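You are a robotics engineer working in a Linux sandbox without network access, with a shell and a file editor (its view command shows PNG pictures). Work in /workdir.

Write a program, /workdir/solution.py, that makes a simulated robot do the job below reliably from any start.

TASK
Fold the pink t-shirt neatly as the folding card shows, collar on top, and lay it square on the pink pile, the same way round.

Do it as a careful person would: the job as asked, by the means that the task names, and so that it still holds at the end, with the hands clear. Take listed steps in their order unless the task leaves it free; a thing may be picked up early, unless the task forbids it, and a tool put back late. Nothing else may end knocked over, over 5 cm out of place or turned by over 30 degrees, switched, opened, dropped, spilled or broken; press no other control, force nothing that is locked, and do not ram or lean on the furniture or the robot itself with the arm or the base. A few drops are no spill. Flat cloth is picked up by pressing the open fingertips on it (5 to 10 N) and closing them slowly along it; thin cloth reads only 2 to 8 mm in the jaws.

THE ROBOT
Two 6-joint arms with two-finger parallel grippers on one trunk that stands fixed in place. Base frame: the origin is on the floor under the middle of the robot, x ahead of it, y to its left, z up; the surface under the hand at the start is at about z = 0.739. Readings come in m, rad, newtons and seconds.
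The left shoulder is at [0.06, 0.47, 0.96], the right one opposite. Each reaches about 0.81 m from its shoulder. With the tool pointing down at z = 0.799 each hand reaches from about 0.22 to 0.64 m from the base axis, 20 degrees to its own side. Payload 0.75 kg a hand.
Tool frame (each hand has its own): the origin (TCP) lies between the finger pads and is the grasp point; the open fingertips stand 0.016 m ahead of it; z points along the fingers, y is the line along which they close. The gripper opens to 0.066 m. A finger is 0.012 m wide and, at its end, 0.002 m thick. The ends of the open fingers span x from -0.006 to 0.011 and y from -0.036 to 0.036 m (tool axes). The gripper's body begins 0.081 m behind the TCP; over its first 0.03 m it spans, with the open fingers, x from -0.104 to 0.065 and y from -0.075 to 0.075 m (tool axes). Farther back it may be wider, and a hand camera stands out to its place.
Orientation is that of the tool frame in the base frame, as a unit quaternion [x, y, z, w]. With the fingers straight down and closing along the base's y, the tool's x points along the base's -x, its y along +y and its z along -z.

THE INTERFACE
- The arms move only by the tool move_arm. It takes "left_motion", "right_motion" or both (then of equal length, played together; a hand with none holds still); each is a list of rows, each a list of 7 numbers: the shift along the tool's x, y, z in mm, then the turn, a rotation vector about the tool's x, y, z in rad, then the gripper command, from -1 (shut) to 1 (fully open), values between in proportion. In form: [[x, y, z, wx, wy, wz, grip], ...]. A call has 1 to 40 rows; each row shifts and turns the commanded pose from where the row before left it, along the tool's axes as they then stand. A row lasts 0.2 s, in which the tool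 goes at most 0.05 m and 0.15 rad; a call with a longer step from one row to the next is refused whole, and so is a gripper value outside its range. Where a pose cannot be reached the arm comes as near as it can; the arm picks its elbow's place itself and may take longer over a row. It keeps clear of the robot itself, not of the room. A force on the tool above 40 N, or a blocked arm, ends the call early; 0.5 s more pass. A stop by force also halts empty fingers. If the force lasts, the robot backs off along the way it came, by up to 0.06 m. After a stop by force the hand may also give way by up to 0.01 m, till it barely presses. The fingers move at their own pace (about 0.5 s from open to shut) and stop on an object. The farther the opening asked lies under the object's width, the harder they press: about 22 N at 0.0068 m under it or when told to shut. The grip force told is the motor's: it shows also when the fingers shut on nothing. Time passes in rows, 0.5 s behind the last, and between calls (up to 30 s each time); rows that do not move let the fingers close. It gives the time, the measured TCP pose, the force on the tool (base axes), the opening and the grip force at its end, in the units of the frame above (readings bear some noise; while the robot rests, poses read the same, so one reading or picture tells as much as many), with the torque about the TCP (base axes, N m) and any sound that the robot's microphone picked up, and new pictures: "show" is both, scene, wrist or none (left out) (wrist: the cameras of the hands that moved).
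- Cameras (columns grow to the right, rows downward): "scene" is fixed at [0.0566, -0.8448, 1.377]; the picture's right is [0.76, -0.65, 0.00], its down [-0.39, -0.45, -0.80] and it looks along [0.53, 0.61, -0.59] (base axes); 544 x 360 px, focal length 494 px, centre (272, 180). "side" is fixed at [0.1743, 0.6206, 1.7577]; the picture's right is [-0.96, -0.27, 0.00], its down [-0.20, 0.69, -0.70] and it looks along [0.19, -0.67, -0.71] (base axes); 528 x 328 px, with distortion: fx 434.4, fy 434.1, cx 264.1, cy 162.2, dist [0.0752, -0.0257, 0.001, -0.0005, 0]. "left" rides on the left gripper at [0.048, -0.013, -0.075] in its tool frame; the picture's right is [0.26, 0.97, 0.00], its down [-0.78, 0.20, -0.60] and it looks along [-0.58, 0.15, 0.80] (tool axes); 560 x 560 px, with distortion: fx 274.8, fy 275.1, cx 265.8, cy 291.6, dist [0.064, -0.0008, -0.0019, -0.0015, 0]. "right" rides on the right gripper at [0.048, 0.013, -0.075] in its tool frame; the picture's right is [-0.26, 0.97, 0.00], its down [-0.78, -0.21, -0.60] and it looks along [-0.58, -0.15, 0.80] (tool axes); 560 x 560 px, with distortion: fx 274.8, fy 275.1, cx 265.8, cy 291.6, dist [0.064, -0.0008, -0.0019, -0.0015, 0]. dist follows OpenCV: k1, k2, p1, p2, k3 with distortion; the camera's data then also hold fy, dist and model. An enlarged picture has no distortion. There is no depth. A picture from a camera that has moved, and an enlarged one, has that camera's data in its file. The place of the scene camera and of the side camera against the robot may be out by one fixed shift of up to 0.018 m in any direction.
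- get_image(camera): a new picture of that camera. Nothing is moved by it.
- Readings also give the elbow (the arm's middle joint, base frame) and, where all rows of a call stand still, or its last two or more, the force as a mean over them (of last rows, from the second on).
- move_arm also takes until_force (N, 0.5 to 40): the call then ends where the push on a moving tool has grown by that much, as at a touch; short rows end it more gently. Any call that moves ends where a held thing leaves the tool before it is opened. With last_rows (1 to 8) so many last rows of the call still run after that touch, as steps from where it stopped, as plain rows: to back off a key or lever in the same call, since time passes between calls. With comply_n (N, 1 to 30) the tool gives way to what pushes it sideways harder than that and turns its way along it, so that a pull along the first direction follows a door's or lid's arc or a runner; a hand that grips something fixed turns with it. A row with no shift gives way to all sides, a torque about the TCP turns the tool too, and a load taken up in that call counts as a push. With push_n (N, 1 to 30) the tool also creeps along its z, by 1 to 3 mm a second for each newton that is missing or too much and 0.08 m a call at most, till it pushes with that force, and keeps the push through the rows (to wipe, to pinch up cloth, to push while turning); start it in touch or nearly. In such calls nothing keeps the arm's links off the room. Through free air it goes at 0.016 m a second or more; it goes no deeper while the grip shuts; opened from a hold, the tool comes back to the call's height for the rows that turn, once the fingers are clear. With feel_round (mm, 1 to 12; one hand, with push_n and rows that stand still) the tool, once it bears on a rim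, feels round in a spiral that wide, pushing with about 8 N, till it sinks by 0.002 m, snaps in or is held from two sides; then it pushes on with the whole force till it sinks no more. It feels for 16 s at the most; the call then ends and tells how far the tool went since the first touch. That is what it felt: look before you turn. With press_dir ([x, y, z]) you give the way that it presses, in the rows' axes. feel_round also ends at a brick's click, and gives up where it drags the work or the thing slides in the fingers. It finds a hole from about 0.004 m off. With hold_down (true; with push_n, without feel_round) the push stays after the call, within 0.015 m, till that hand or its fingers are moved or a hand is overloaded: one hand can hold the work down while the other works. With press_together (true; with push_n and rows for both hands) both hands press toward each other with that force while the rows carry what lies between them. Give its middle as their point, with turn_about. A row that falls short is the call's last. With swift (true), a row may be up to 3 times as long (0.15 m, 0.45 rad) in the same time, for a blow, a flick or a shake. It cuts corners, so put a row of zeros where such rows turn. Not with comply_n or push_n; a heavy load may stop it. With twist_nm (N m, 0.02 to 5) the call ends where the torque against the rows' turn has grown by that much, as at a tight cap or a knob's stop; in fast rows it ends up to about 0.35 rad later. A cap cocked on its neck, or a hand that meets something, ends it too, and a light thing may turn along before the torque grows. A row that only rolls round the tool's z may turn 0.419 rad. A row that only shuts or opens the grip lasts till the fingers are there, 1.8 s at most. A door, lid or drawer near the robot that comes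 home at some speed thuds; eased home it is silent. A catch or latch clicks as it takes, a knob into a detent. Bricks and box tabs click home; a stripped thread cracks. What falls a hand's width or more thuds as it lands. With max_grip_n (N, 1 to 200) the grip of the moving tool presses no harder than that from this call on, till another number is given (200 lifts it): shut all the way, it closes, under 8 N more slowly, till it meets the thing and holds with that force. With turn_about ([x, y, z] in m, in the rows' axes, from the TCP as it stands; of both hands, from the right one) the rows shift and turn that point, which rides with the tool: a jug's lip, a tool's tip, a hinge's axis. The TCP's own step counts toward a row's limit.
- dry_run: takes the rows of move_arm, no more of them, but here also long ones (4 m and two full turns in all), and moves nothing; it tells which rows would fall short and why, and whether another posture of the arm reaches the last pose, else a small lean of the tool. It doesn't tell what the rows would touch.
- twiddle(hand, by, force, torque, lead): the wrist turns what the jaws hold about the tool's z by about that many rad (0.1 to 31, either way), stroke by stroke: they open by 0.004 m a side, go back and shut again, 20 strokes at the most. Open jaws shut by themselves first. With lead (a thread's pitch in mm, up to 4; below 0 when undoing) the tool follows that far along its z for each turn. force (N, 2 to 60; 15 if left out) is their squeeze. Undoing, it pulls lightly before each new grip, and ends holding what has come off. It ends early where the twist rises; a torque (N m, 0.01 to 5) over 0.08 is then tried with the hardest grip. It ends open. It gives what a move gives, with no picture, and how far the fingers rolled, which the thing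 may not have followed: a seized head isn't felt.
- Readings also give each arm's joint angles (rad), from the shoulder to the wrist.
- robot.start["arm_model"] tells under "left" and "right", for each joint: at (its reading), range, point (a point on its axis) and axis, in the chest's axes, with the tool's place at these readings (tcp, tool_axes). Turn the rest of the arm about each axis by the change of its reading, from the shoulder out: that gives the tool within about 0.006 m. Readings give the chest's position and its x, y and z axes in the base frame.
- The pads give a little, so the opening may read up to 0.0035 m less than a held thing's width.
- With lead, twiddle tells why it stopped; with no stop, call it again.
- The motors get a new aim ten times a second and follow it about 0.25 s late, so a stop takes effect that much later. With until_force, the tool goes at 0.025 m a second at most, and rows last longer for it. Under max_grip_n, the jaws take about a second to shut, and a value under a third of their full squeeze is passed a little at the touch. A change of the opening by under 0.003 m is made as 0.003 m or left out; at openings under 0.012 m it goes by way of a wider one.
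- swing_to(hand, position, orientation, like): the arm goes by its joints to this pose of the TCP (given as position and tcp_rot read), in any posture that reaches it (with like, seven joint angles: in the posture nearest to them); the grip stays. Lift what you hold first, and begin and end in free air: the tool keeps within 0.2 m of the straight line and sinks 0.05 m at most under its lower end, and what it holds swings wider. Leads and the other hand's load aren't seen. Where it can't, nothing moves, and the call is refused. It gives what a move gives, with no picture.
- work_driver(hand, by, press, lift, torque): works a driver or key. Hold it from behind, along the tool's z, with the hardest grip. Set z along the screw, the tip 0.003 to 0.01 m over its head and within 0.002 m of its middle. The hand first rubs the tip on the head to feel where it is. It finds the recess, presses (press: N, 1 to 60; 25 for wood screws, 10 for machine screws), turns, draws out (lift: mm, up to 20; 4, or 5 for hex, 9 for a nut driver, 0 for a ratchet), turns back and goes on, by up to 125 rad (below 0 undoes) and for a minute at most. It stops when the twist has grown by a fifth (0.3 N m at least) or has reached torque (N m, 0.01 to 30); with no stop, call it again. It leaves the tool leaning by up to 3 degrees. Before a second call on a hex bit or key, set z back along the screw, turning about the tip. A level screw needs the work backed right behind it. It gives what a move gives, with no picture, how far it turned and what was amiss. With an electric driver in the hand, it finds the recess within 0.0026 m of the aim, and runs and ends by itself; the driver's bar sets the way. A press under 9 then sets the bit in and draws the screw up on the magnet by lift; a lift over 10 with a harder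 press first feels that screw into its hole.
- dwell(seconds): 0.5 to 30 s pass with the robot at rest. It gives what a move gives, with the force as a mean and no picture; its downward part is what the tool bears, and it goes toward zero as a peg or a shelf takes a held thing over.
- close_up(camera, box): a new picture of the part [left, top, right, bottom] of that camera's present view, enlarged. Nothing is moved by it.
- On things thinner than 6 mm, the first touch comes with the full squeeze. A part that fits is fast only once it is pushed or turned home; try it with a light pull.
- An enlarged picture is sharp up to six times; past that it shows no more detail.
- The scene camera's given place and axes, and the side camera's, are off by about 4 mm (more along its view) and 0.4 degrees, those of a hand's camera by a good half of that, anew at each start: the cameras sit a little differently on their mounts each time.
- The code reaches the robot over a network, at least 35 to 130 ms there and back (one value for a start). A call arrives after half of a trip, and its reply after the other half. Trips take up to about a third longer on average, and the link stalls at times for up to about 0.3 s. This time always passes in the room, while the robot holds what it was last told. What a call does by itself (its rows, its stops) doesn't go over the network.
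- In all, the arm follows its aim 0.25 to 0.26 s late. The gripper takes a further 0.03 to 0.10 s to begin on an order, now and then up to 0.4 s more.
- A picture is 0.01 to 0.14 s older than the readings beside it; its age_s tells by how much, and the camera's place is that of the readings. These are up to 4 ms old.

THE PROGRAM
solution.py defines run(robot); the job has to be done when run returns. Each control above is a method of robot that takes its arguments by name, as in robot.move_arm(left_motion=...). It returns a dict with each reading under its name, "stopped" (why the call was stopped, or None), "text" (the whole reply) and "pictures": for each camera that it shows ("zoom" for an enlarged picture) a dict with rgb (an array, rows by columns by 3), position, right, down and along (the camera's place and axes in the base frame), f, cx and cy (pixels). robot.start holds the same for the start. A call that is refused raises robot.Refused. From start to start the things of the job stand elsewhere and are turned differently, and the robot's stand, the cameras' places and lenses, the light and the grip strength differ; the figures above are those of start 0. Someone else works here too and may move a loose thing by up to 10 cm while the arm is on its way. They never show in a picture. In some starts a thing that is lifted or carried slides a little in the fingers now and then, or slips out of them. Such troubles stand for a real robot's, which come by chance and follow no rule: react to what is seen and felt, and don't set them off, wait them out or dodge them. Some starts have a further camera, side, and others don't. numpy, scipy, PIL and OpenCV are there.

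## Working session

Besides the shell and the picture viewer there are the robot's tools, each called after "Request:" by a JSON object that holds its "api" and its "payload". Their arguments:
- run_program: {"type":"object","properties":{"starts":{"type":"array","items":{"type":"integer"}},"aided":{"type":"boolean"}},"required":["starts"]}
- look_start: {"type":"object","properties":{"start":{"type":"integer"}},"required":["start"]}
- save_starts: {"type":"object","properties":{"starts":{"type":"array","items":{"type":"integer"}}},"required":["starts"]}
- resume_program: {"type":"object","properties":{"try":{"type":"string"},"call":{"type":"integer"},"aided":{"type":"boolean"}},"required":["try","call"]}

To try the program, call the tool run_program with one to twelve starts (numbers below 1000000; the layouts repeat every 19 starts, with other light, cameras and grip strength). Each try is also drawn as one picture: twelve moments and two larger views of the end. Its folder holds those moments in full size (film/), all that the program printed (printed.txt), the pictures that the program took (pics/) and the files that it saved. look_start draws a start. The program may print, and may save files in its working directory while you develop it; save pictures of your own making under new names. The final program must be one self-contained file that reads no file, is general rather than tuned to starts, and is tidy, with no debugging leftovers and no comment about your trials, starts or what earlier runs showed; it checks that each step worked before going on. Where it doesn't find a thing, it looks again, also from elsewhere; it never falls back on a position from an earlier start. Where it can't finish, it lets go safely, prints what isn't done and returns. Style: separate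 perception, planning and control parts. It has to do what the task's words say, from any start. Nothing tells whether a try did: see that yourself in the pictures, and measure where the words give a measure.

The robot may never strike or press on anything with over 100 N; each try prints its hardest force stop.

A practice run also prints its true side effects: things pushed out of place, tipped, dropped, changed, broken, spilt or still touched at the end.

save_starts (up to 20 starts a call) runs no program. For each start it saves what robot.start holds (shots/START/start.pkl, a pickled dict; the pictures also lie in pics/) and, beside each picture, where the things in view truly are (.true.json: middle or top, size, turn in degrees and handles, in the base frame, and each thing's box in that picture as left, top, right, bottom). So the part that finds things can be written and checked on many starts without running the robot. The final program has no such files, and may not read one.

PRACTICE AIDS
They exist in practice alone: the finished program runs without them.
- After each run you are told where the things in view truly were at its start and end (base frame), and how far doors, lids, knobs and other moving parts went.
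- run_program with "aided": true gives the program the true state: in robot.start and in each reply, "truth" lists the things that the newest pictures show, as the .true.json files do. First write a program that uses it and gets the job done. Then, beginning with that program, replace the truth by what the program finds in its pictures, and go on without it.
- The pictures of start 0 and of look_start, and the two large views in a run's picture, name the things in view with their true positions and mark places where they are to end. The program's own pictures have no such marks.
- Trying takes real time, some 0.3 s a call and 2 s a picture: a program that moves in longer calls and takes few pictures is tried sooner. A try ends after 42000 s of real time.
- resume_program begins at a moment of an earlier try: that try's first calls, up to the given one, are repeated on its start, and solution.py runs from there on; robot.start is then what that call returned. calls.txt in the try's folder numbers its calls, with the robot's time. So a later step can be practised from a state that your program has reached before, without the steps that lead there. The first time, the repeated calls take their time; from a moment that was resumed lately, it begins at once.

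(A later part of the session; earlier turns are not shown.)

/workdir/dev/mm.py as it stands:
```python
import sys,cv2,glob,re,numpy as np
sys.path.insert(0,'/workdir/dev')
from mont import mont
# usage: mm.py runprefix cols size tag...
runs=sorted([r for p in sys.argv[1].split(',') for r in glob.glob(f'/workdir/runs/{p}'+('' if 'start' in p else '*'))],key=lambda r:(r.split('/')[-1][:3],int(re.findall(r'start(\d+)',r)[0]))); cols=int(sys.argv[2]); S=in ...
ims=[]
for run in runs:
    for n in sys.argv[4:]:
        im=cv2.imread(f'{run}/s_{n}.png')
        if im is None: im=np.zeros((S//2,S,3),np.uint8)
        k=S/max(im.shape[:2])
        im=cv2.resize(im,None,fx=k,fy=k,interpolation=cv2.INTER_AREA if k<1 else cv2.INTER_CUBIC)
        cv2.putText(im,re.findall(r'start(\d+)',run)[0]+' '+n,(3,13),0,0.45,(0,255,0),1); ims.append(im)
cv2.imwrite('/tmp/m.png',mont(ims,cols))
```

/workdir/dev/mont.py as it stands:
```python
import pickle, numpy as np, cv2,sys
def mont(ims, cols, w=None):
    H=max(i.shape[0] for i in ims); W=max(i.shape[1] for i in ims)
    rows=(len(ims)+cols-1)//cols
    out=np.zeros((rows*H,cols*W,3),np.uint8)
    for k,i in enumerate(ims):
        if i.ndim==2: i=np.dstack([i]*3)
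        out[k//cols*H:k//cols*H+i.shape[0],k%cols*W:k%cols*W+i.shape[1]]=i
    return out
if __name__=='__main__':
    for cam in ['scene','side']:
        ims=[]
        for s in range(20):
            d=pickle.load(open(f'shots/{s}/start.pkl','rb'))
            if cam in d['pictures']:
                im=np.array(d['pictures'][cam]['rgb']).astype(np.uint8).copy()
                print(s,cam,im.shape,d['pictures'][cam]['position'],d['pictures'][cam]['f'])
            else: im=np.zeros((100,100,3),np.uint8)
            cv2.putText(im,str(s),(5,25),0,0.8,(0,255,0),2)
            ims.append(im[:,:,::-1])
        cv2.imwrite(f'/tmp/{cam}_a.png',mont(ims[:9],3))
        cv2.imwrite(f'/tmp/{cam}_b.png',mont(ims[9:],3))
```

Request:
{"api": "run_program", "payload": {"starts": [0,1,2,3,4,5,6,17,8,12,13,11], "aided": true}}

```text
start 0: the program ran to its end; ended at 155 s after 140 calls; force stops 0; side effects: none; picture: runs/008_start0/film.png
truly, at the start (base frame, m): pink t-shirt middle [0.481, 0.065, 0.742], its own corners (two of the hem, then the upper outer ends) [[0.246, -0.031, 0.741], [0.32, 0.261, 0.742], [0.636, 0.263, 0.742], [0.523, -0.183, 0.742]], the middle of its top edge [0.656, 0.02, 0.741], 100% lying open; folded pink t-shirt middle [0.414, -0.42, 0.77], turned -107.0 degrees; folded pink t-shirt middle [0.418, -0.417, 0.749], turned -109.0 degrees
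truly, at the end (base frame, m): pink t-shirt middle [0.412, -0.422, 0.797], its own corners (two of the hem, then the upper outer ends) [[0.492, -0.397, 0.791], [0.469, -0.467, 0.785], [0.468, -0.399, 0.812], [0.431, -0.484, 0.8]], the middle of its top edge [0.508, -0.456, 0.778], 26% lying open; folded pink t-shirt middle [0.414, -0.42, 0.77], turned -107.0 degrees; folded pink t-shirt middle [0.418, -0.417, 0.749], turned -109.0 degrees; folding card middle [0.712, -0.442, 0.872], turned -99.0 degrees
[35] STOP stopped in row 6 (right hand): the held thing left the tool; the commanded pose is now the measured one []
R [0.0043, 0.0035] L [0.0024, 0.0027] H [0.0035, 0.0035] K [0.0043]

start 1: the program ran to its end; ended at 184 s after 164 calls; force stops 0; side effects: none; picture: runs/008_start1/film.png
truly, at the start (base frame, m): pink t-shirt middle [0.425, 0.074, 0.743], its own corners (two of the hem, then the upper outer ends) [[0.234, -0.094, 0.742], [0.208, 0.206, 0.743], [0.506, 0.312, 0.744], [0.546, -0.147, 0.744]], the middle of its top edge [0.604, 0.09, 0.742], 100% lying open; folded pink t-shirt middle [0.5, -0.379, 0.771], turned -109.0 degrees; folded pink t-shirt middle [0.502, -0.377, 0.751], turned -111.0 degrees
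truly, at the end (base frame, m): pink t-shirt middle [0.526, -0.391, 0.797], its own corners (two of the hem, then the upper outer ends) [[0.573, -0.339, 0.783], [0.547, -0.434, 0.783], [0.609, -0.471, 0.745], [0.591, -0.386, 0.784]], the middle of its top edge [0.615, -0.393, 0.783], 26% lying open; folded pink t-shirt middle [0.5, -0.379, 0.771], turned -109.0 degrees; folded pink t-shirt middle [0.502, -0.377, 0.751], turned -111.0 degrees; folding card middle [0.776, -0.366, 0.873], turned -89.0 degrees
R [0.0029, 0.0] R [0.0029, 0.0025] L [0.0025, 0.0025] [109] STOP None ["right an: row 1 (row 1: the arm would meet the robot's body; short by 0.003 m and 0.0 rad)"]
[117] STOP None ["right an: row 1 (row 1: the arm would meet the robot's body; short by 0.004 m and 0.0 rad)"]
H [0.0274, 0.0266] K [0.0083]

start 2: the program ran to its end; ended at 127 s after 109 calls; force stops 0; side effects: sale tee is still touched; picture: runs/008_start2/film.png
truly, at the start (base frame, m): pink t-shirt middle [0.454, -0.11, 0.748], its own corners (two of the hem, then the upper outer ends) [[0.257, -0.27, 0.747], [0.242, 0.03, 0.748], [0.544, 0.125, 0.749], [0.567, -0.335, 0.749]], the middle of its top edge [0.634, -0.101, 0.747], 100% lying open; folded pink t-shirt middle [0.327, -0.517, 0.776], turned -87.0 degrees; folded pink t-shirt middle [0.332, -0.508, 0.756], turned -89.0 degrees
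truly, at the end (base frame, m): pink t-shirt middle [0.43, -0.03, 0.75], its own corners (two of the hem, then the upper outer ends) [[0.226, -0.086, 0.762], [0.243, 0.094, 0.748], [0.521, 0.165, 0.747], [0.525, 0.003, 0.757]], the middle of its top edge [0.606, -0.058, 0.747], 74% lying open
[49] STOP stopped in row 5 (left hand): the held thing left the tool; the commanded pose is now the measured one []
R [0.0075, 0.0095] L [0.0024, 0.0] [90] STOP None ["right an: row 3 (row 3: the arm would meet the robot's body; short by 0.003 m and 0.035 rad)"]
[91] STOP None ["right an: row 1 (row 1: the arm would meet the robot's body; short by 0.015 m and 0.017 rad)"]
[92] STOP None ["right an: row 1 (row 1: the arm would meet the robot's body; short by 0.009 m and 0.017 rad)"]
[93] STOP None ["right an: row 1 (row 1: the arm would meet the robot's body; short by 0.008 m and 0.017 rad)"]
[94] STOP None ["right an: row 1 (row 1: the arm would meet the robot's body; short by 0.005 m and 0.0 rad)"]
[95] STOP None ["right an: row 1 (row 1: the arm would meet the robot's body; short by 0.008 m and 0.0 rad)"]
[96] STOP None ["right an: row 1 (row 1: the arm would meet the robot's body; short by 0.008 m and 0.017 rad)"]
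[97] STOP None ["right an: row 1 (row 1: the arm would meet the robot's body; short by 0.009 m and 0.017 rad)"]
[98] STOP None ["right an: row 1 (row 1: the arm would meet the robot's body; short by 0.01 m and 0.017 rad)"]
[99] STOP None ["right an: row 1 (row 1: the arm would meet the robot's body; short by 0.008 m and 0.017 rad)"]
L [0.0024, 0.0] [105] STOP None ["right an: row 2 (row 2: the arm would meet the robot's body; short by 0.012 m and 0.017 rad)"]
[106] STOP None ["right an: row 1 (row 1: the arm would meet the robot's body; short by 0.018 m and 0.017 rad)"]
L [0.0024, 0.0] TROUBLE pinch L

start 3: the program ran to its end; ended at 191 s after 167 calls; force stops 0; side effects: none; picture: runs/008_start3/film.png
truly, at the start (base frame, m): pink t-shirt middle [0.426, -0.112, 0.736], its own corners (two of the hem, then the upper outer ends) [[0.205, -0.238, 0.736], [0.239, 0.061, 0.736], [0.552, 0.105, 0.737], [0.5, -0.352, 0.737]], the middle of its top edge [0.605, -0.132, 0.735], 100% lying open; folded pink t-shirt middle [0.379, -0.537, 0.764], turned -83.0 degrees; folded pink t-shirt middle [0.385, -0.53, 0.744], turned -86.0 degrees; folding card middle [0.686, -0.485, 0.866], turned -86.0 degrees
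truly, at the end (base frame, m): pink t-shirt middle [0.388, -0.519, 0.792], its own corners (two of the hem, then the upper outer ends) [[0.442, -0.493, 0.828], [0.441, -0.574, 0.808], [0.408, -0.495, 0.775], [0.447, -0.522, 0.801]], the middle of its top edge [0.465, -0.463, 0.761], 24% lying open; folded pink t-shirt middle [0.379, -0.537, 0.764], turned -83.0 degrees; folded pink t-shirt middle [0.385, -0.53, 0.744], turned -86.0 degrees; folding card middle [0.686, -0.485, 0.866], turned -86.0 degrees
R [0.0023, 0.0023] [76] STOP None ["right an: row 1 (row 1: the arm would meet the robot's body; short by 0.004 m and 0.0 rad)"]
[78] STOP None ["right an: row 1 (row 1: the arm would meet the robot's body; short by 0.004 m and 0.0 rad)"]
[80] STOP None ["right an: row 1 (row 1: the arm would meet the robot's body; short by 0.004 m and 0.0 rad)"]
L [0.0023, 0.0] L [0.0023, 0.0027] [106] STOP None ["right an: row 2 (row 2: the arm would meet the robot's body; short by 0.017 m and 0.0 rad)"]
[109] STOP None ["right an: row 1 (row 1: the arm would meet the robot's body; short by 0.018 m and 0.017 rad)"]
[110] STOP None ["right an: row 2 (row 2: the arm would meet the robot's body; short by 0.006 m and 0.0 rad)"]
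[111] STOP None ["left hn: row 1 (row 1: the arm would meet the robot's body; short by 0.005 m and 0.0 rad)"]
[112] STOP None ["left hn: row 1 (row 1: the arm would meet the robot's body; short by 0.005 m and 0.0 rad)"]
[113] STOP None ["left hn: row 1 (row 1: the arm would meet the robot's body; short by 0.003 m and 0.0 rad)"]
[114] STOP None ["left hn: row 1 (row 1: the arm would meet the robot's body; short by 0.005 m and 0.0 rad)"]
[115] STOP None ["left hn: row 1 (row 1: the arm would meet the robot's body; short by 0.004 m and 0.0 rad)"]
[116] STOP None ["left hn: row 1 (row 1: the arm would meet the robot's body; short by 0.003 m and 0.0 rad)"]
[117] STOP None ["left hn: row 1 (row 1: the arm would meet the robot's body; short by 0.005 m and 0.0 rad)"]
[118] STOP None ["left hn: row 1 (row 1: the arm would meet the robot's body; short by 0.004 m and 0.0 rad)"]
[121] STOP None ["right an: row 1 (row 1: the arm would meet the robot's body; short by 0.004 m and 0.0 rad)"]
H [0.027, 0.0266] K [0.0046]

start 4: the program ran to its end; ended at 111 s after 96 calls; force stops 0; side effects: sale tee is still touched; picture: runs/008_start4/film.png
truly, at the start (base frame, m): pink t-shirt middle [0.452, -0.059, 0.746], its own corners (two of the hem, then the upper outer ends) [[0.246, -0.208, 0.745], [0.248, 0.093, 0.746], [0.555, 0.17, 0.746], [0.551, -0.29, 0.746]], the middle of its top edge [0.632, -0.06, 0.745], 100% lying open; folded pink t-shirt middle [0.405, -0.519, 0.774], turned -111.0 degrees; folded pink t-shirt middle [0.409, -0.517, 0.753], turned -114.0 degrees
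truly, at the end (base frame, m): pink t-shirt middle [0.459, -0.082, 0.747], its own corners (two of the hem, then the upper outer ends) [[0.241, -0.185, 0.759], [0.288, 0.07, 0.745], [0.575, 0.108, 0.744], [0.527, -0.059, 0.757]], the middle of its top edge [0.634, -0.124, 0.745], 80% lying open
R [0.0024, 0.002] [47] STOP stopped in row 5 (left hand): the held thing left the tool; the commanded pose is now the measured one []
L [0.0024, 0.0] L [0.0024, 0.0] L [0.0024, 0.0] TROUBLE pinch L

start 5: the program ran to its end; ended at 113 s after 108 calls; force stops 0; side effects: sale tee is still touched; picture: runs/008_start5/film.png
truly, at the start (base frame, m): pink t-shirt middle [0.413, 0.034, 0.743], its own corners (two of the hem, then the upper outer ends) [[0.199, -0.103, 0.742], [0.219, 0.197, 0.743], [0.529, 0.257, 0.743], [0.499, -0.203, 0.743]], the middle of its top edge [0.593, 0.022, 0.742], 100% lying open; folded pink t-shirt middle [0.406, -0.392, 0.771], turned -115.0 degrees; folded pink t-shirt middle [0.408, -0.391, 0.75], turned -118.0 degrees; folding card middle [0.724, -0.333, 0.873], turned -100.0 degrees
truly, at the end (base frame, m): pink t-shirt middle [0.423, -0.041, 0.745], its own corners (two of the hem, then the upper outer ends) [[0.222, -0.094, 0.759], [0.235, 0.091, 0.742], [0.526, 0.154, 0.744], [0.512, -0.006, 0.754]], the middle of its top edge [0.6, -0.074, 0.742], 77% lying open
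R [0.0023, 0.0023] [74] STOP None ["right an: row 3 (row 3: the arm would meet the robot's body; short by 0.006 m and 0.087 rad)"]
[75] STOP None ["right an: row 1 (row 1: the arm would meet the robot's body; short by 0.019 m and 0.035 rad)"]
[77] STOP None ["right an: row 1 (row 1: the arm would meet the robot's body; short by 0.007 m and 0.0 rad)"]
[78] STOP None ["right an: row 1 (row 1: the arm would meet the robot's body; short by 0.005 m and 0.0 rad)"]
[79] STOP None ["right an: row 1 (row 1: the arm would meet the robot's body; short by 0.005 m and 0.0 rad)"]
[80] STOP None ["right an: row 1 (row 1: the arm would meet the robot's body; short by 0.005 m and 0.0 rad)"]
[81] STOP None ["right an: row 1 (row 1: the arm would meet the robot's body; short by 0.007 m and 0.0 rad)"]
[82] STOP None ["right an: row 1 (row 1: the arm would meet the robot's body; short by 0.005 m and 0.0 rad)"]
[83] STOP None ["right an: row 1 (row 1: the arm would meet the robot's body; short by 0.006 m and 0.0 rad)"]
L [0.0025, 0.0] [90] STOP None ["right an: row 1 (row 1: the arm would meet the robot's body; short by 0.011 m and 0.017 rad)"]
[91] STOP None ["right an: row 1 (row 1: the arm would meet the robot's body; short by 0.018 m and 0.017 rad)"]
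L [0.0025, 0.0] [97] STOP None ["right an: row 1 (row 1: the arm would meet the robot's body; short by 0.009 m and 0.017 rad)"]
[98] STOP None ["right an: row 1 (row 1: the arm would meet the robot's body; short by 0.013 m and 0.017 rad)"]
[99] STOP None ["right an: row 1 (row 1: the arm would meet the robot's body; short by 0.004 m and 0.0 rad)"]
[100] STOP None ["right an: row 1 (row 1: the arm would meet the robot's body; short by 0.004 m and 0.0 rad)"]
[101] STOP None ["right an: row 1 (row 1: the arm would meet the robot's body; short by 0.004 m and 0.0 rad)"]
[102] STOP None ["right an: row 1 (row 1: the arm would meet the robot's body; short by 0.005 m and 0.0 rad)"]
[103] STOP None ["right an: row 1 (row 1: the arm would meet the robot's body; short by 0.004 m and 0.0 rad)"]
[104] STOP None ["right an: row 1 (row 1: the arm would meet the robot's body; short by 0.004 m and 0.0 rad)"]
[105] STOP None ["right an: row 1 (row 1: the arm would meet the robot's body; short by 0.004 m and 0.0 rad)"]
L [0.0025, 0.0] TROUBLE pinch L

start 6: the program ran to its end; ended at 182 s after 150 calls; force stops 0; side effects: none; picture: runs/008_start6/film.png
truly, at the start (base frame, m): pink t-shirt middle [0.411, 0.066, 0.746], its own corners (two of the hem, then the upper outer ends) [[0.225, -0.107, 0.745], [0.19, 0.192, 0.746], [0.484, 0.307, 0.746], [0.538, -0.151, 0.746]], the middle of its top edge [0.59, 0.087, 0.745], 100% lying open; folded pink t-shirt middle [0.38, -0.455, 0.774], turned -99.0 degrees; folded pink t-shirt middle [0.385, -0.451, 0.753], turned -101.0 degrees; folding card middle [0.636, -0.406, 0.876], turned -87.0 degrees
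truly, at the end (base frame, m): pink t-shirt middle [0.388, -0.46, 0.801], its own corners (two of the hem, then the upper outer ends) [[0.442, -0.407, 0.793], [0.415, -0.539, 0.786], [0.471, -0.436, 0.785], [0.435, -0.506, 0.8]], the middle of its top edge [0.477, -0.465, 0.785], 27% lying open; folded pink t-shirt middle [0.38, -0.455, 0.774], turned -99.0 degrees; folded pink t-shirt middle [0.385, -0.451, 0.753], turned -101.0 degrees; folding card middle [0.636, -0.406, 0.876], turned -87.0 degrees
R [0.0028, 0.0022] L [0.005, 0.0022] H [0.0057, 0.0048] K [0.0035]

start 17: the program ran to its end; ended at 196 s after 171 calls; force stops 1, the hardest at 45 N; side effects: none; picture: runs/008_start17/film.png
truly, at the start (base frame, m): pink t-shirt middle [0.508, -0.069, 0.736], its own corners (two of the hem, then the upper outer ends) [[0.299, -0.214, 0.736], [0.307, 0.087, 0.736], [0.615, 0.159, 0.737], [0.603, -0.302, 0.737]], the middle of its top edge [0.688, -0.073, 0.735], 100% lying open; folded pink t-shirt middle [0.413, -0.388, 0.764], turned -109.0 degrees; folded pink t-shirt middle [0.416, -0.386, 0.744], turned -112.0 degrees
truly, at the end (base frame, m): pink t-shirt middle [0.361, -0.288, 0.769], its own corners (two of the hem, then the upper outer ends) [[0.365, -0.111, 0.747], [0.448, -0.259, 0.746], [0.475, -0.386, 0.775], [0.279, -0.242, 0.735]], the middle of its top edge [0.342, -0.402, 0.785], 37% lying open; folded pink t-shirt middle [0.413, -0.388, 0.764], turned -109.0 degrees; folded pink t-shirt middle [0.416, -0.386, 0.744], turned -112.0 degrees; folding card middle [0.724, -0.493, 0.866], turned -93.0 degrees
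R [0.003, 0.0022] L [0.0026, 0.0037] [96] STOP None ["right an: row 1 (row 1: the arm would meet the robot's body; short by 0.011 m and 0.0 rad)"]
[97] STOP None ["right an: row 1 (row 1: the arm would meet the robot's body; short by 0.008 m and 0.0 rad)"]
[98] STOP None ["right an: row 1 (row 1: the arm would meet the robot's body; short by 0.007 m and 0.0 rad)"]
[99] STOP None ["right an: row 1 (row 1: the arm would meet the robot's body; short by 0.007 m and 0.0 rad)"]
[100] STOP None ["right an: row 1 (row 1: the arm would meet the robot's body; short by 0.007 m and 0.0 rad)"]
[101] STOP None ["right an: row 1 (row 1: the arm would meet the robot's body; short by 0.006 m and 0.0 rad)"]
[102] STOP None ["right an: row 1 (row 1: the arm would meet the robot's body; short by 0.006 m and 0.0 rad)"]
[103] STOP None ["right an: row 1 (row 1: the arm would meet the robot's body; short by 0.006 m and 0.0 rad)"]
[104] STOP None ["right an: row 1 (row 1: the arm would meet the robot's body; short by 0.006 m and 0.0 rad)"]
[107] STOP stopped in row 5 (left hand): the force on the tool passed its limit at 45 N (the readings are from after the stop); the commanded pose is now the measured one []
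H [0.0122, 0.0074] K [0.0019]

start 8: the program ran to its end; ended at 167 s after 138 calls; force stops 0; side effects: none; picture: runs/008_start8/film.png
truly, at the start (base frame, m): pink t-shirt middle [0.471, 0.095, 0.747], its own corners (two of the hem, then the upper outer ends) [[0.258, -0.044, 0.746], [0.275, 0.257, 0.747], [0.585, 0.319, 0.747], [0.559, -0.141, 0.748]], the middle of its top edge [0.651, 0.084, 0.746], 100% lying open; folded pink t-shirt middle [0.409, -0.335, 0.775], turned -98.0 degrees; folded pink t-shirt middle [0.414, -0.331, 0.754], turned -101.0 degrees
truly, at the end (base frame, m): pink t-shirt middle [0.403, -0.328, 0.802], its own corners (two of the hem, then the upper outer ends) [[0.481, -0.264, 0.793], [0.454, -0.389, 0.787], [0.441, -0.266, 0.8], [0.431, -0.378, 0.811]], the middle of its top edge [0.494, -0.312, 0.787], 27% lying open; folded pink t-shirt middle [0.409, -0.335, 0.775], turned -98.0 degrees; folded pink t-shirt middle [0.414, -0.331, 0.754], turned -101.0 degrees; folding card middle [0.742, -0.422, 0.877], turned -70.0 degrees
R [0.0026, 0.0024] L [0.0026, 0.0022] H [0.0024, 0.0031] K [0.0048]

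start 12: the program ran to its end; ended at 126 s after 118 calls; force stops 0; side effects: sale tee is still touched; picture: runs/008_start12/film.png
truly, at the start (base frame, m): pink t-shirt middle [0.465, 0.091, 0.747], its own corners (two of the hem, then the upper outer ends) [[0.286, -0.089, 0.747], [0.239, 0.208, 0.748], [0.529, 0.334, 0.748], [0.601, -0.121, 0.748]], the middle of its top edge [0.643, 0.119, 0.747], 100% lying open; folded pink t-shirt middle [0.405, -0.286, 0.776], turned -89.0 degrees; folded pink t-shirt middle [0.41, -0.281, 0.755], turned -92.0 degrees
truly, at the end (base frame, m): pink t-shirt middle [0.436, -0.048, 0.749], its own corners (two of the hem, then the upper outer ends) [[0.237, -0.099, 0.758], [0.256, 0.083, 0.747], [0.544, 0.136, 0.746], [0.523, -0.021, 0.757]], the middle of its top edge [0.612, -0.088, 0.747], 77% lying open; folded pink t-shirt middle [0.41, -0.281, 0.755], turned -92.0 degrees; folded pink t-shirt middle [0.405, -0.286, 0.776], turned -89.0 degrees
R [0.0022, 0.002] L [0.0022, 0.0] [94] STOP None ["right an: row 1 (row 1: the arm would meet the robot's body; short by 0.003 m and 0.0 rad)"]
[95] STOP None ["right an: row 1 (row 1: the arm would meet the robot's body; short by 0.009 m and 0.0 rad)"]
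[96] STOP None ["right an: row 1 (row 1: the arm would meet the robot's body; short by 0.01 m and 0.017 rad)"]
[97] STOP None ["right an: row 1 (row 1: the arm would meet the robot's body; short by 0.01 m and 0.017 rad)"]
[98] STOP None ["right an: row 1 (row 1: the arm would meet the robot's body; short by 0.009 m and 0.017 rad)"]
[99] STOP None ["right an: row 1 (row 1: the arm would meet the robot's body; short by 0.011 m and 0.017 rad)"]
L [0.0022, 0.0] [107] STOP None ["right an: row 2 (row 2: the arm would meet the robot's body; short by 0.007 m and 0.0 rad)"]
[108] STOP None ["right an: row 1 (row 1: the arm would meet the robot's body; short by 0.006 m and 0.0 rad)"]
[110] STOP None ["right an: row 1 (row 1: the arm would meet the robot's body; short by 0.005 m and 0.0 rad)"]
[111] STOP None ["right an: row 1 (row 1: the arm would meet the robot's body; short by 0.004 m and 0.0 rad)"]
[112] STOP None ["right an: row 1 (row 1: the arm would meet the robot's body; short by 0.003 m and 0.0 rad)"]
[113] STOP None ["right an: row 1 (row 1: the arm would meet the robot's body; short by 0.005 m and 0.0 rad)"]
[114] STOP None ["right an: row 1 (row 1: the arm would meet the robot's body; short by 0.003 m and 0.0 rad)"]
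[115] STOP None ["right an: row 1 (row 1: the arm would meet the robot's body; short by 0.005 m and 0.0 rad)"]
L [0.0022, 0.0] TROUBLE pinch L

start 13: the program ran to its end; ended at 222 s after 191 calls; force stops 0; side effects: none; picture: runs/008_start13/film.png
truly, at the start (base frame, m): pink t-shirt middle [0.405, -0.123, 0.74], its own corners (two of the hem, then the upper outer ends) [[0.182, -0.243, 0.74], [0.223, 0.055, 0.741], [0.537, 0.092, 0.741], [0.474, -0.364, 0.741]], the middle of its top edge [0.584, -0.147, 0.74], 100% lying open; folded pink t-shirt middle [0.34, -0.482, 0.769], turned -109.0 degrees; folded pink t-shirt middle [0.344, -0.479, 0.748], turned -112.0 degrees
truly, at the end (base frame, m): pink t-shirt middle [0.311, -0.377, 0.78], its own corners (two of the hem, then the upper outer ends) [[0.28, -0.191, 0.749], [0.377, -0.258, 0.752], [0.304, -0.345, 0.78], [0.288, -0.445, 0.792]], the middle of its top edge [0.393, -0.492, 0.782], 34% lying open; folded pink t-shirt middle [0.34, -0.482, 0.769], turned -109.0 degrees; folded pink t-shirt middle [0.344, -0.479, 0.748], turned -112.0 degrees; folding card middle [0.684, -0.602, 0.871], turned -92.0 degrees
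R [0.0024, 0.0024] [76] STOP None ["right an: row 2 (row 2: the arm would meet the robot's body; short by 0.01 m and 0.0 rad)"]
[78] STOP None ["right an: row 1 (row 1: the arm would meet the robot's body; short by 0.013 m and 0.017 rad)"]
[80] STOP None ["right an: row 1 (row 1: the arm would meet the robot's body; short by 0.013 m and 0.017 rad)"]
[82] STOP None ["right an: row 1 (row 1: the arm would meet the robot's body; short by 0.012 m and 0.017 rad)"]
[84] STOP None ["right an: row 1 (row 1: the arm would meet the robot's body; short by 0.012 m and 0.017 rad)"]
[87] STOP stopped in row 5 (left hand): the held thing left the tool; the commanded pose is now the measured one []
L [0.0036, 0.0042] [101] STOP None ["right an: row 2 (row 2: the arm would meet the robot's body; short by 0.008 m and 0.0 rad)"]
[104] STOP None ["right an: row 1 (row 1: the arm would meet the robot's body; short by 0.017 m and 0.017 rad)"]
[105] STOP None ["right an: row 3 (row 3: the arm would meet the robot's body; short by 0.01 m and 0.0 rad)"]
H [0.0033, 0.0] [120] STOP None ["right an: row 1 (row 1: the arm would meet the robot's body; short by 0.013 m and 0.017 rad)"]
[121] STOP None ["right an: row 1 (row 1: the arm would meet the robot's body; short by 0.007 m and 0.017 rad)"]
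[122] STOP None ["right an: row 1 (row 1: the arm would meet the robot's body; short by 0.008 m and 0.017 rad)"]
[123] STOP None ["right an: row 1 (row 1: the arm would meet the robot's body; short by 0.008 m and 0.017 rad)"]
[124] STOP None ["right an: row 1 (row 1: the arm would meet the robot's body; short by 0.008 m and 0.017 rad)"]
[125] STOP None ["right an: row 1 (row 1: the arm would meet the robot's body; short by 0.008 m and 0.017 rad)"]
[126] STOP None ["right an: row 1 (row 1: the arm would meet the robot's body; short by 0.007 m and 0.017 rad)"]
[127] STOP None ["right an: row 1 (row 1: the arm would meet the robot's body; short by 0.007 m and 0.017 rad)"]
[128] STOP None ["right an: row 1 (row 1: the arm would meet the robot's body; short by 0.007 m and 0.017 rad)"]
[130] STOP None ["right an: row 1 (row 1: the arm would meet the robot's body; short by 0.004 m and 0.0 rad)"]
H [0.0033, 0.033] K [0.0018]

start 11: the program ran to its end; ended at 146 s after 137 calls; force stops 0; side effects: none; picture: runs/008_start11/film.png
truly, at the start (base frame, m): pink t-shirt middle [0.418, 0.121, 0.744], its own corners (two of the hem, then the upper outer ends) [[0.237, -0.058, 0.743], [0.194, 0.24, 0.744], [0.485, 0.363, 0.744], [0.551, -0.093, 0.744]], the middle of its top edge [0.597, 0.146, 0.743], 100% lying open; folded pink t-shirt middle [0.374, -0.339, 0.772], turned -59.0 degrees; folded pink t-shirt middle [0.374, -0.332, 0.751], turned -61.0 degrees
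truly, at the end (base frame, m): pink t-shirt middle [0.39, -0.318, 0.801], its own corners (two of the hem, then the upper outer ends) [[0.392, -0.204, 0.769], [0.423, -0.346, 0.783], [0.411, -0.24, 0.785], [0.461, -0.311, 0.791]], the middle of its top edge [0.446, -0.25, 0.778], 25% lying open; folded pink t-shirt middle [0.374, -0.339, 0.772], turned -59.0 degrees; folded pink t-shirt middle [0.374, -0.332, 0.751], turned -61.0 degrees; folding card middle [0.649, -0.389, 0.874], turned -86.0 degrees
R [0.0025, 0.0025] L [0.0025, 0.0018] H [0.0036, 0.004] K [0.004]
```

```bash
cd /workdir; python3 dev/mm.py 008 9 210 C D E 2>/dev/null
```

```text
(no output)
```

View /tmp/m.png

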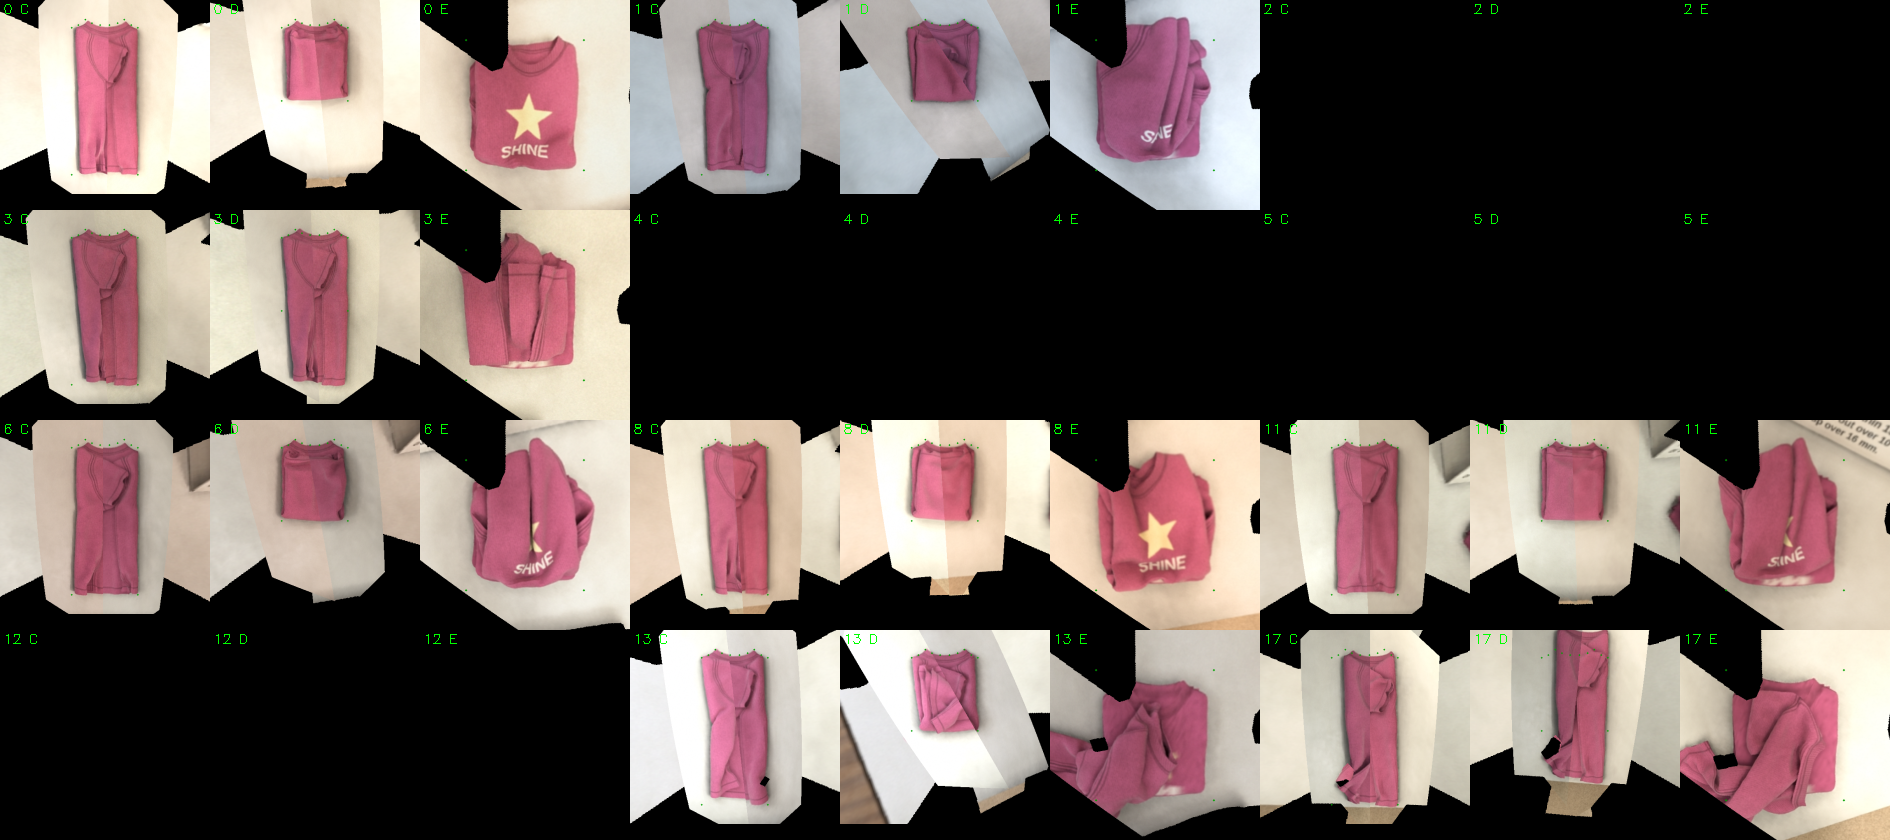

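```bash
cd /workdir; python3 dev/mm.py 008_start0,008_start6,008_start8,008_start11 6 310 Ds Kr1 Ka Kal Kb Kc 2>/dev/null; for s in 0 2 4; do grep -B2 -A1 'held thing' runs/008_start$s/dev.txt | cut -c1-200; done; for s in 0 6 8 11 3 1; do grep -E '^(C|D|E) ' runs/008_start$s/dev.txt; done
```

```text
[33] clos 1s t=None right
[34] clos 1s t=None left
[35] move 46s t=32.1 | l [265 -33 742] e[ 1.7 -3.5  5.4] F[0 1 3] o3.5 | r [ 497 -167  741] e[0.6 1.7 4.2] F[-2 -1  4] o4.3  STOP stopped in row 6 (right hand): the held thing left the tool; the comma
[36] move 22s t=33.5 | l [267  -7 772] e[-1.4  1.1 -5.3] F[  5 -11  -3] o1.6 | r [ 515 -118  828] e[-1.1 -0.5 -0.6] F[-10  -6   0] o2.4 
[47] clos 3s t=None right
[48] clos 3s t=None left
[49] move 46s t=55.5 | l [300 -58 749] e[1.6 0.2 5.6] F[-3  7  2] o9.5 | r [ 547 -113  747] e[0.4 1.  2.1] F[-6 -6  2] o7.5  STOP stopped in row 5 (left hand): the held thing left the tool; the comman
[50] move 27s t=57.0 | l [293 -36 783] e[-2.6 -0.2 -4.3] F[  5 -14  -3] o1.7 | r [547 -62 828] e[-3.2 -2.2 -9.6] F[ 9  6 -2] o2.4 
[45] clos 2s t=None left
[46] move 85s t=54.2 | l [288 -68 750] e[ 3.5 -6.2  8.9] F[-2  7  9] o2.0 | r [ 534 -127  744] e[3.6 2.3 5.4] F[-3 -2 10] o2.4 
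[47] move 28s t=56.1 | l [282 -49 771] e[ -2.4  -8.7 -13.7] F[ 1 -2  0] o0.0 | r [ 535 -102  804] e[ -3.  -25.9 -29.7] F[-8 -5 -1] o2.4  STOP stopped in row 5 (left hand): the held thing left the tool
[48] move 30s t=58.8 | l [ 263 -140  792] e[ 3.1 -1.7  8.2] F[-3  9  0] o0.0 | r [ 524 -185  827] e[-2.8  0.1 -6.7] F[ 7  5 -2] o2.2 
C (256,29,0.4) 0.65 ([[16, -50], [26, 17], [328, -69], [311, 46], [390, -12]], 23) -84:65 -85:66 -82:69 -84:73 -85:81 u2:378 u6:379 u203:379
D (191,63,-5.7) 0.56 ([[385, -49], [363, 20], [328, -67], [312, 47], [391, -9]], 38) -86:73 -84:74 -85:78 u199:381 u192:380 u197:377
E [[-85.0, -73.0], [97.0, -83.0], [101.0, 70.0], [-75.0, 67.0]] ([[68, 45], [66, -29], [46, 36], [35, -56], [100, -7]], 41)
C (259,20,-0.2) 0.67 ([[11, -71], [19, 43], [313, -65], [304, 39], [382, -1]], 31) -85:78 -83:78 -86:73 -86:74 -86:72 u5:372 u4:374 u2:377
D (205,68,-10.1) 0.62 ([[355, -58], [358, 45], [319, -53], [308, 50], [387, 9]], 38) -76:87 -82:84 -75:84 u194:375 u190:381 u196:385
E [[-76.0, 67.0], [-75.0, -74.0], [119.0, -38.0], [98.0, 53.0]] ([[54, 57], [48, -77], [87, 33], [62, -42], [97, 5]], 44)
C (246,43,-3.8) 0.58 ([[10, -32], [26, 6], [333, -50], [303, 59], [385, -1]], 27) -85:49 -84:60 -85:66 -82:75 -81:79 u1:378 u12:378 u237:377
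D (168,37,-2.9) 0.48 ([[377, -28], [348, 65], [325, -44], [304, 68], [382, 3]], 35) -69:86 -73:84 -76:83 u212:374 u193:377 u199:380
E [[-68.0, -81.0], [114.0, -41.0], [79.0, 88.0], [-94.0, 61.0]] ([[61, 80], [52, -47], [22, 73], [28, -40], [81, 35]], 48)
C (255,30,-2.5) 0.55 ([[22, -35], [18, 21], [326, -51], [317, 49], [386, 4]], 21) -77:70 -84:73 -85:66 -84:77 -85:81 u5:379 u8:378 u9:377
D (185,17,-1.4) 0.62 ([[366, -24], [382, 38], [319, -44], [318, 57], [385, 7]], 32) -270:86 -84:85 -82:84 u195:371 u192:377 u194:378
E [[-64.0, 72.0], [-49.0, -70.0], [133.0, -25.0], [85.0, 106.0]] ([[85, 106], [38, -31], [83, 66], [89, -21], [108, 39]], 52)
C (243,31,-4.1) 0.66 ([[7, -34], [26, 20], [332, -53], [301, 54], [385, -9]], 32) -83:47 -85:58 -86:71 -83:83 -81:84 u-1:384 u11:382 u156:380
D (243,23,-2.4) 0.69 ([[8, -30], [27, 27], [334, -54], [303, 53], [386, -10]], 32) -85:71 -84:75 -83:82 u0:386 u9:383 u122:379
E [[-81.0, 81.0], [-65.0, -61.0], [126.0, 6.0], [81.0, 108.0]] ([[68, 36], [57, -44], [34, 38], [69, 7], [94, 63]], 54)
C (248,49,-5.5) 0.56 ([[24, -25], [28, 1], [332, -43], [317, 35], [385, -3]], 25) -78:66 -82:72 -84:74 -85:86 -88:93 u6:381 u13:382 u15:380
D (244,203,-31.3) 0.62 ([[216, -60], [353, 14], [333, -37], [323, 37], [388, -2]], 50) -79:82 -84:90 -87:96 u193:383 u187:383 u190:383
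E [[-76.0, -37.0], [131.0, -64.0], [110.0, 65.0], [-71.0, 53.0]] ([[56, 62], [62, -37], [133, -52], [88, 23], [113, 24]], 43)
```

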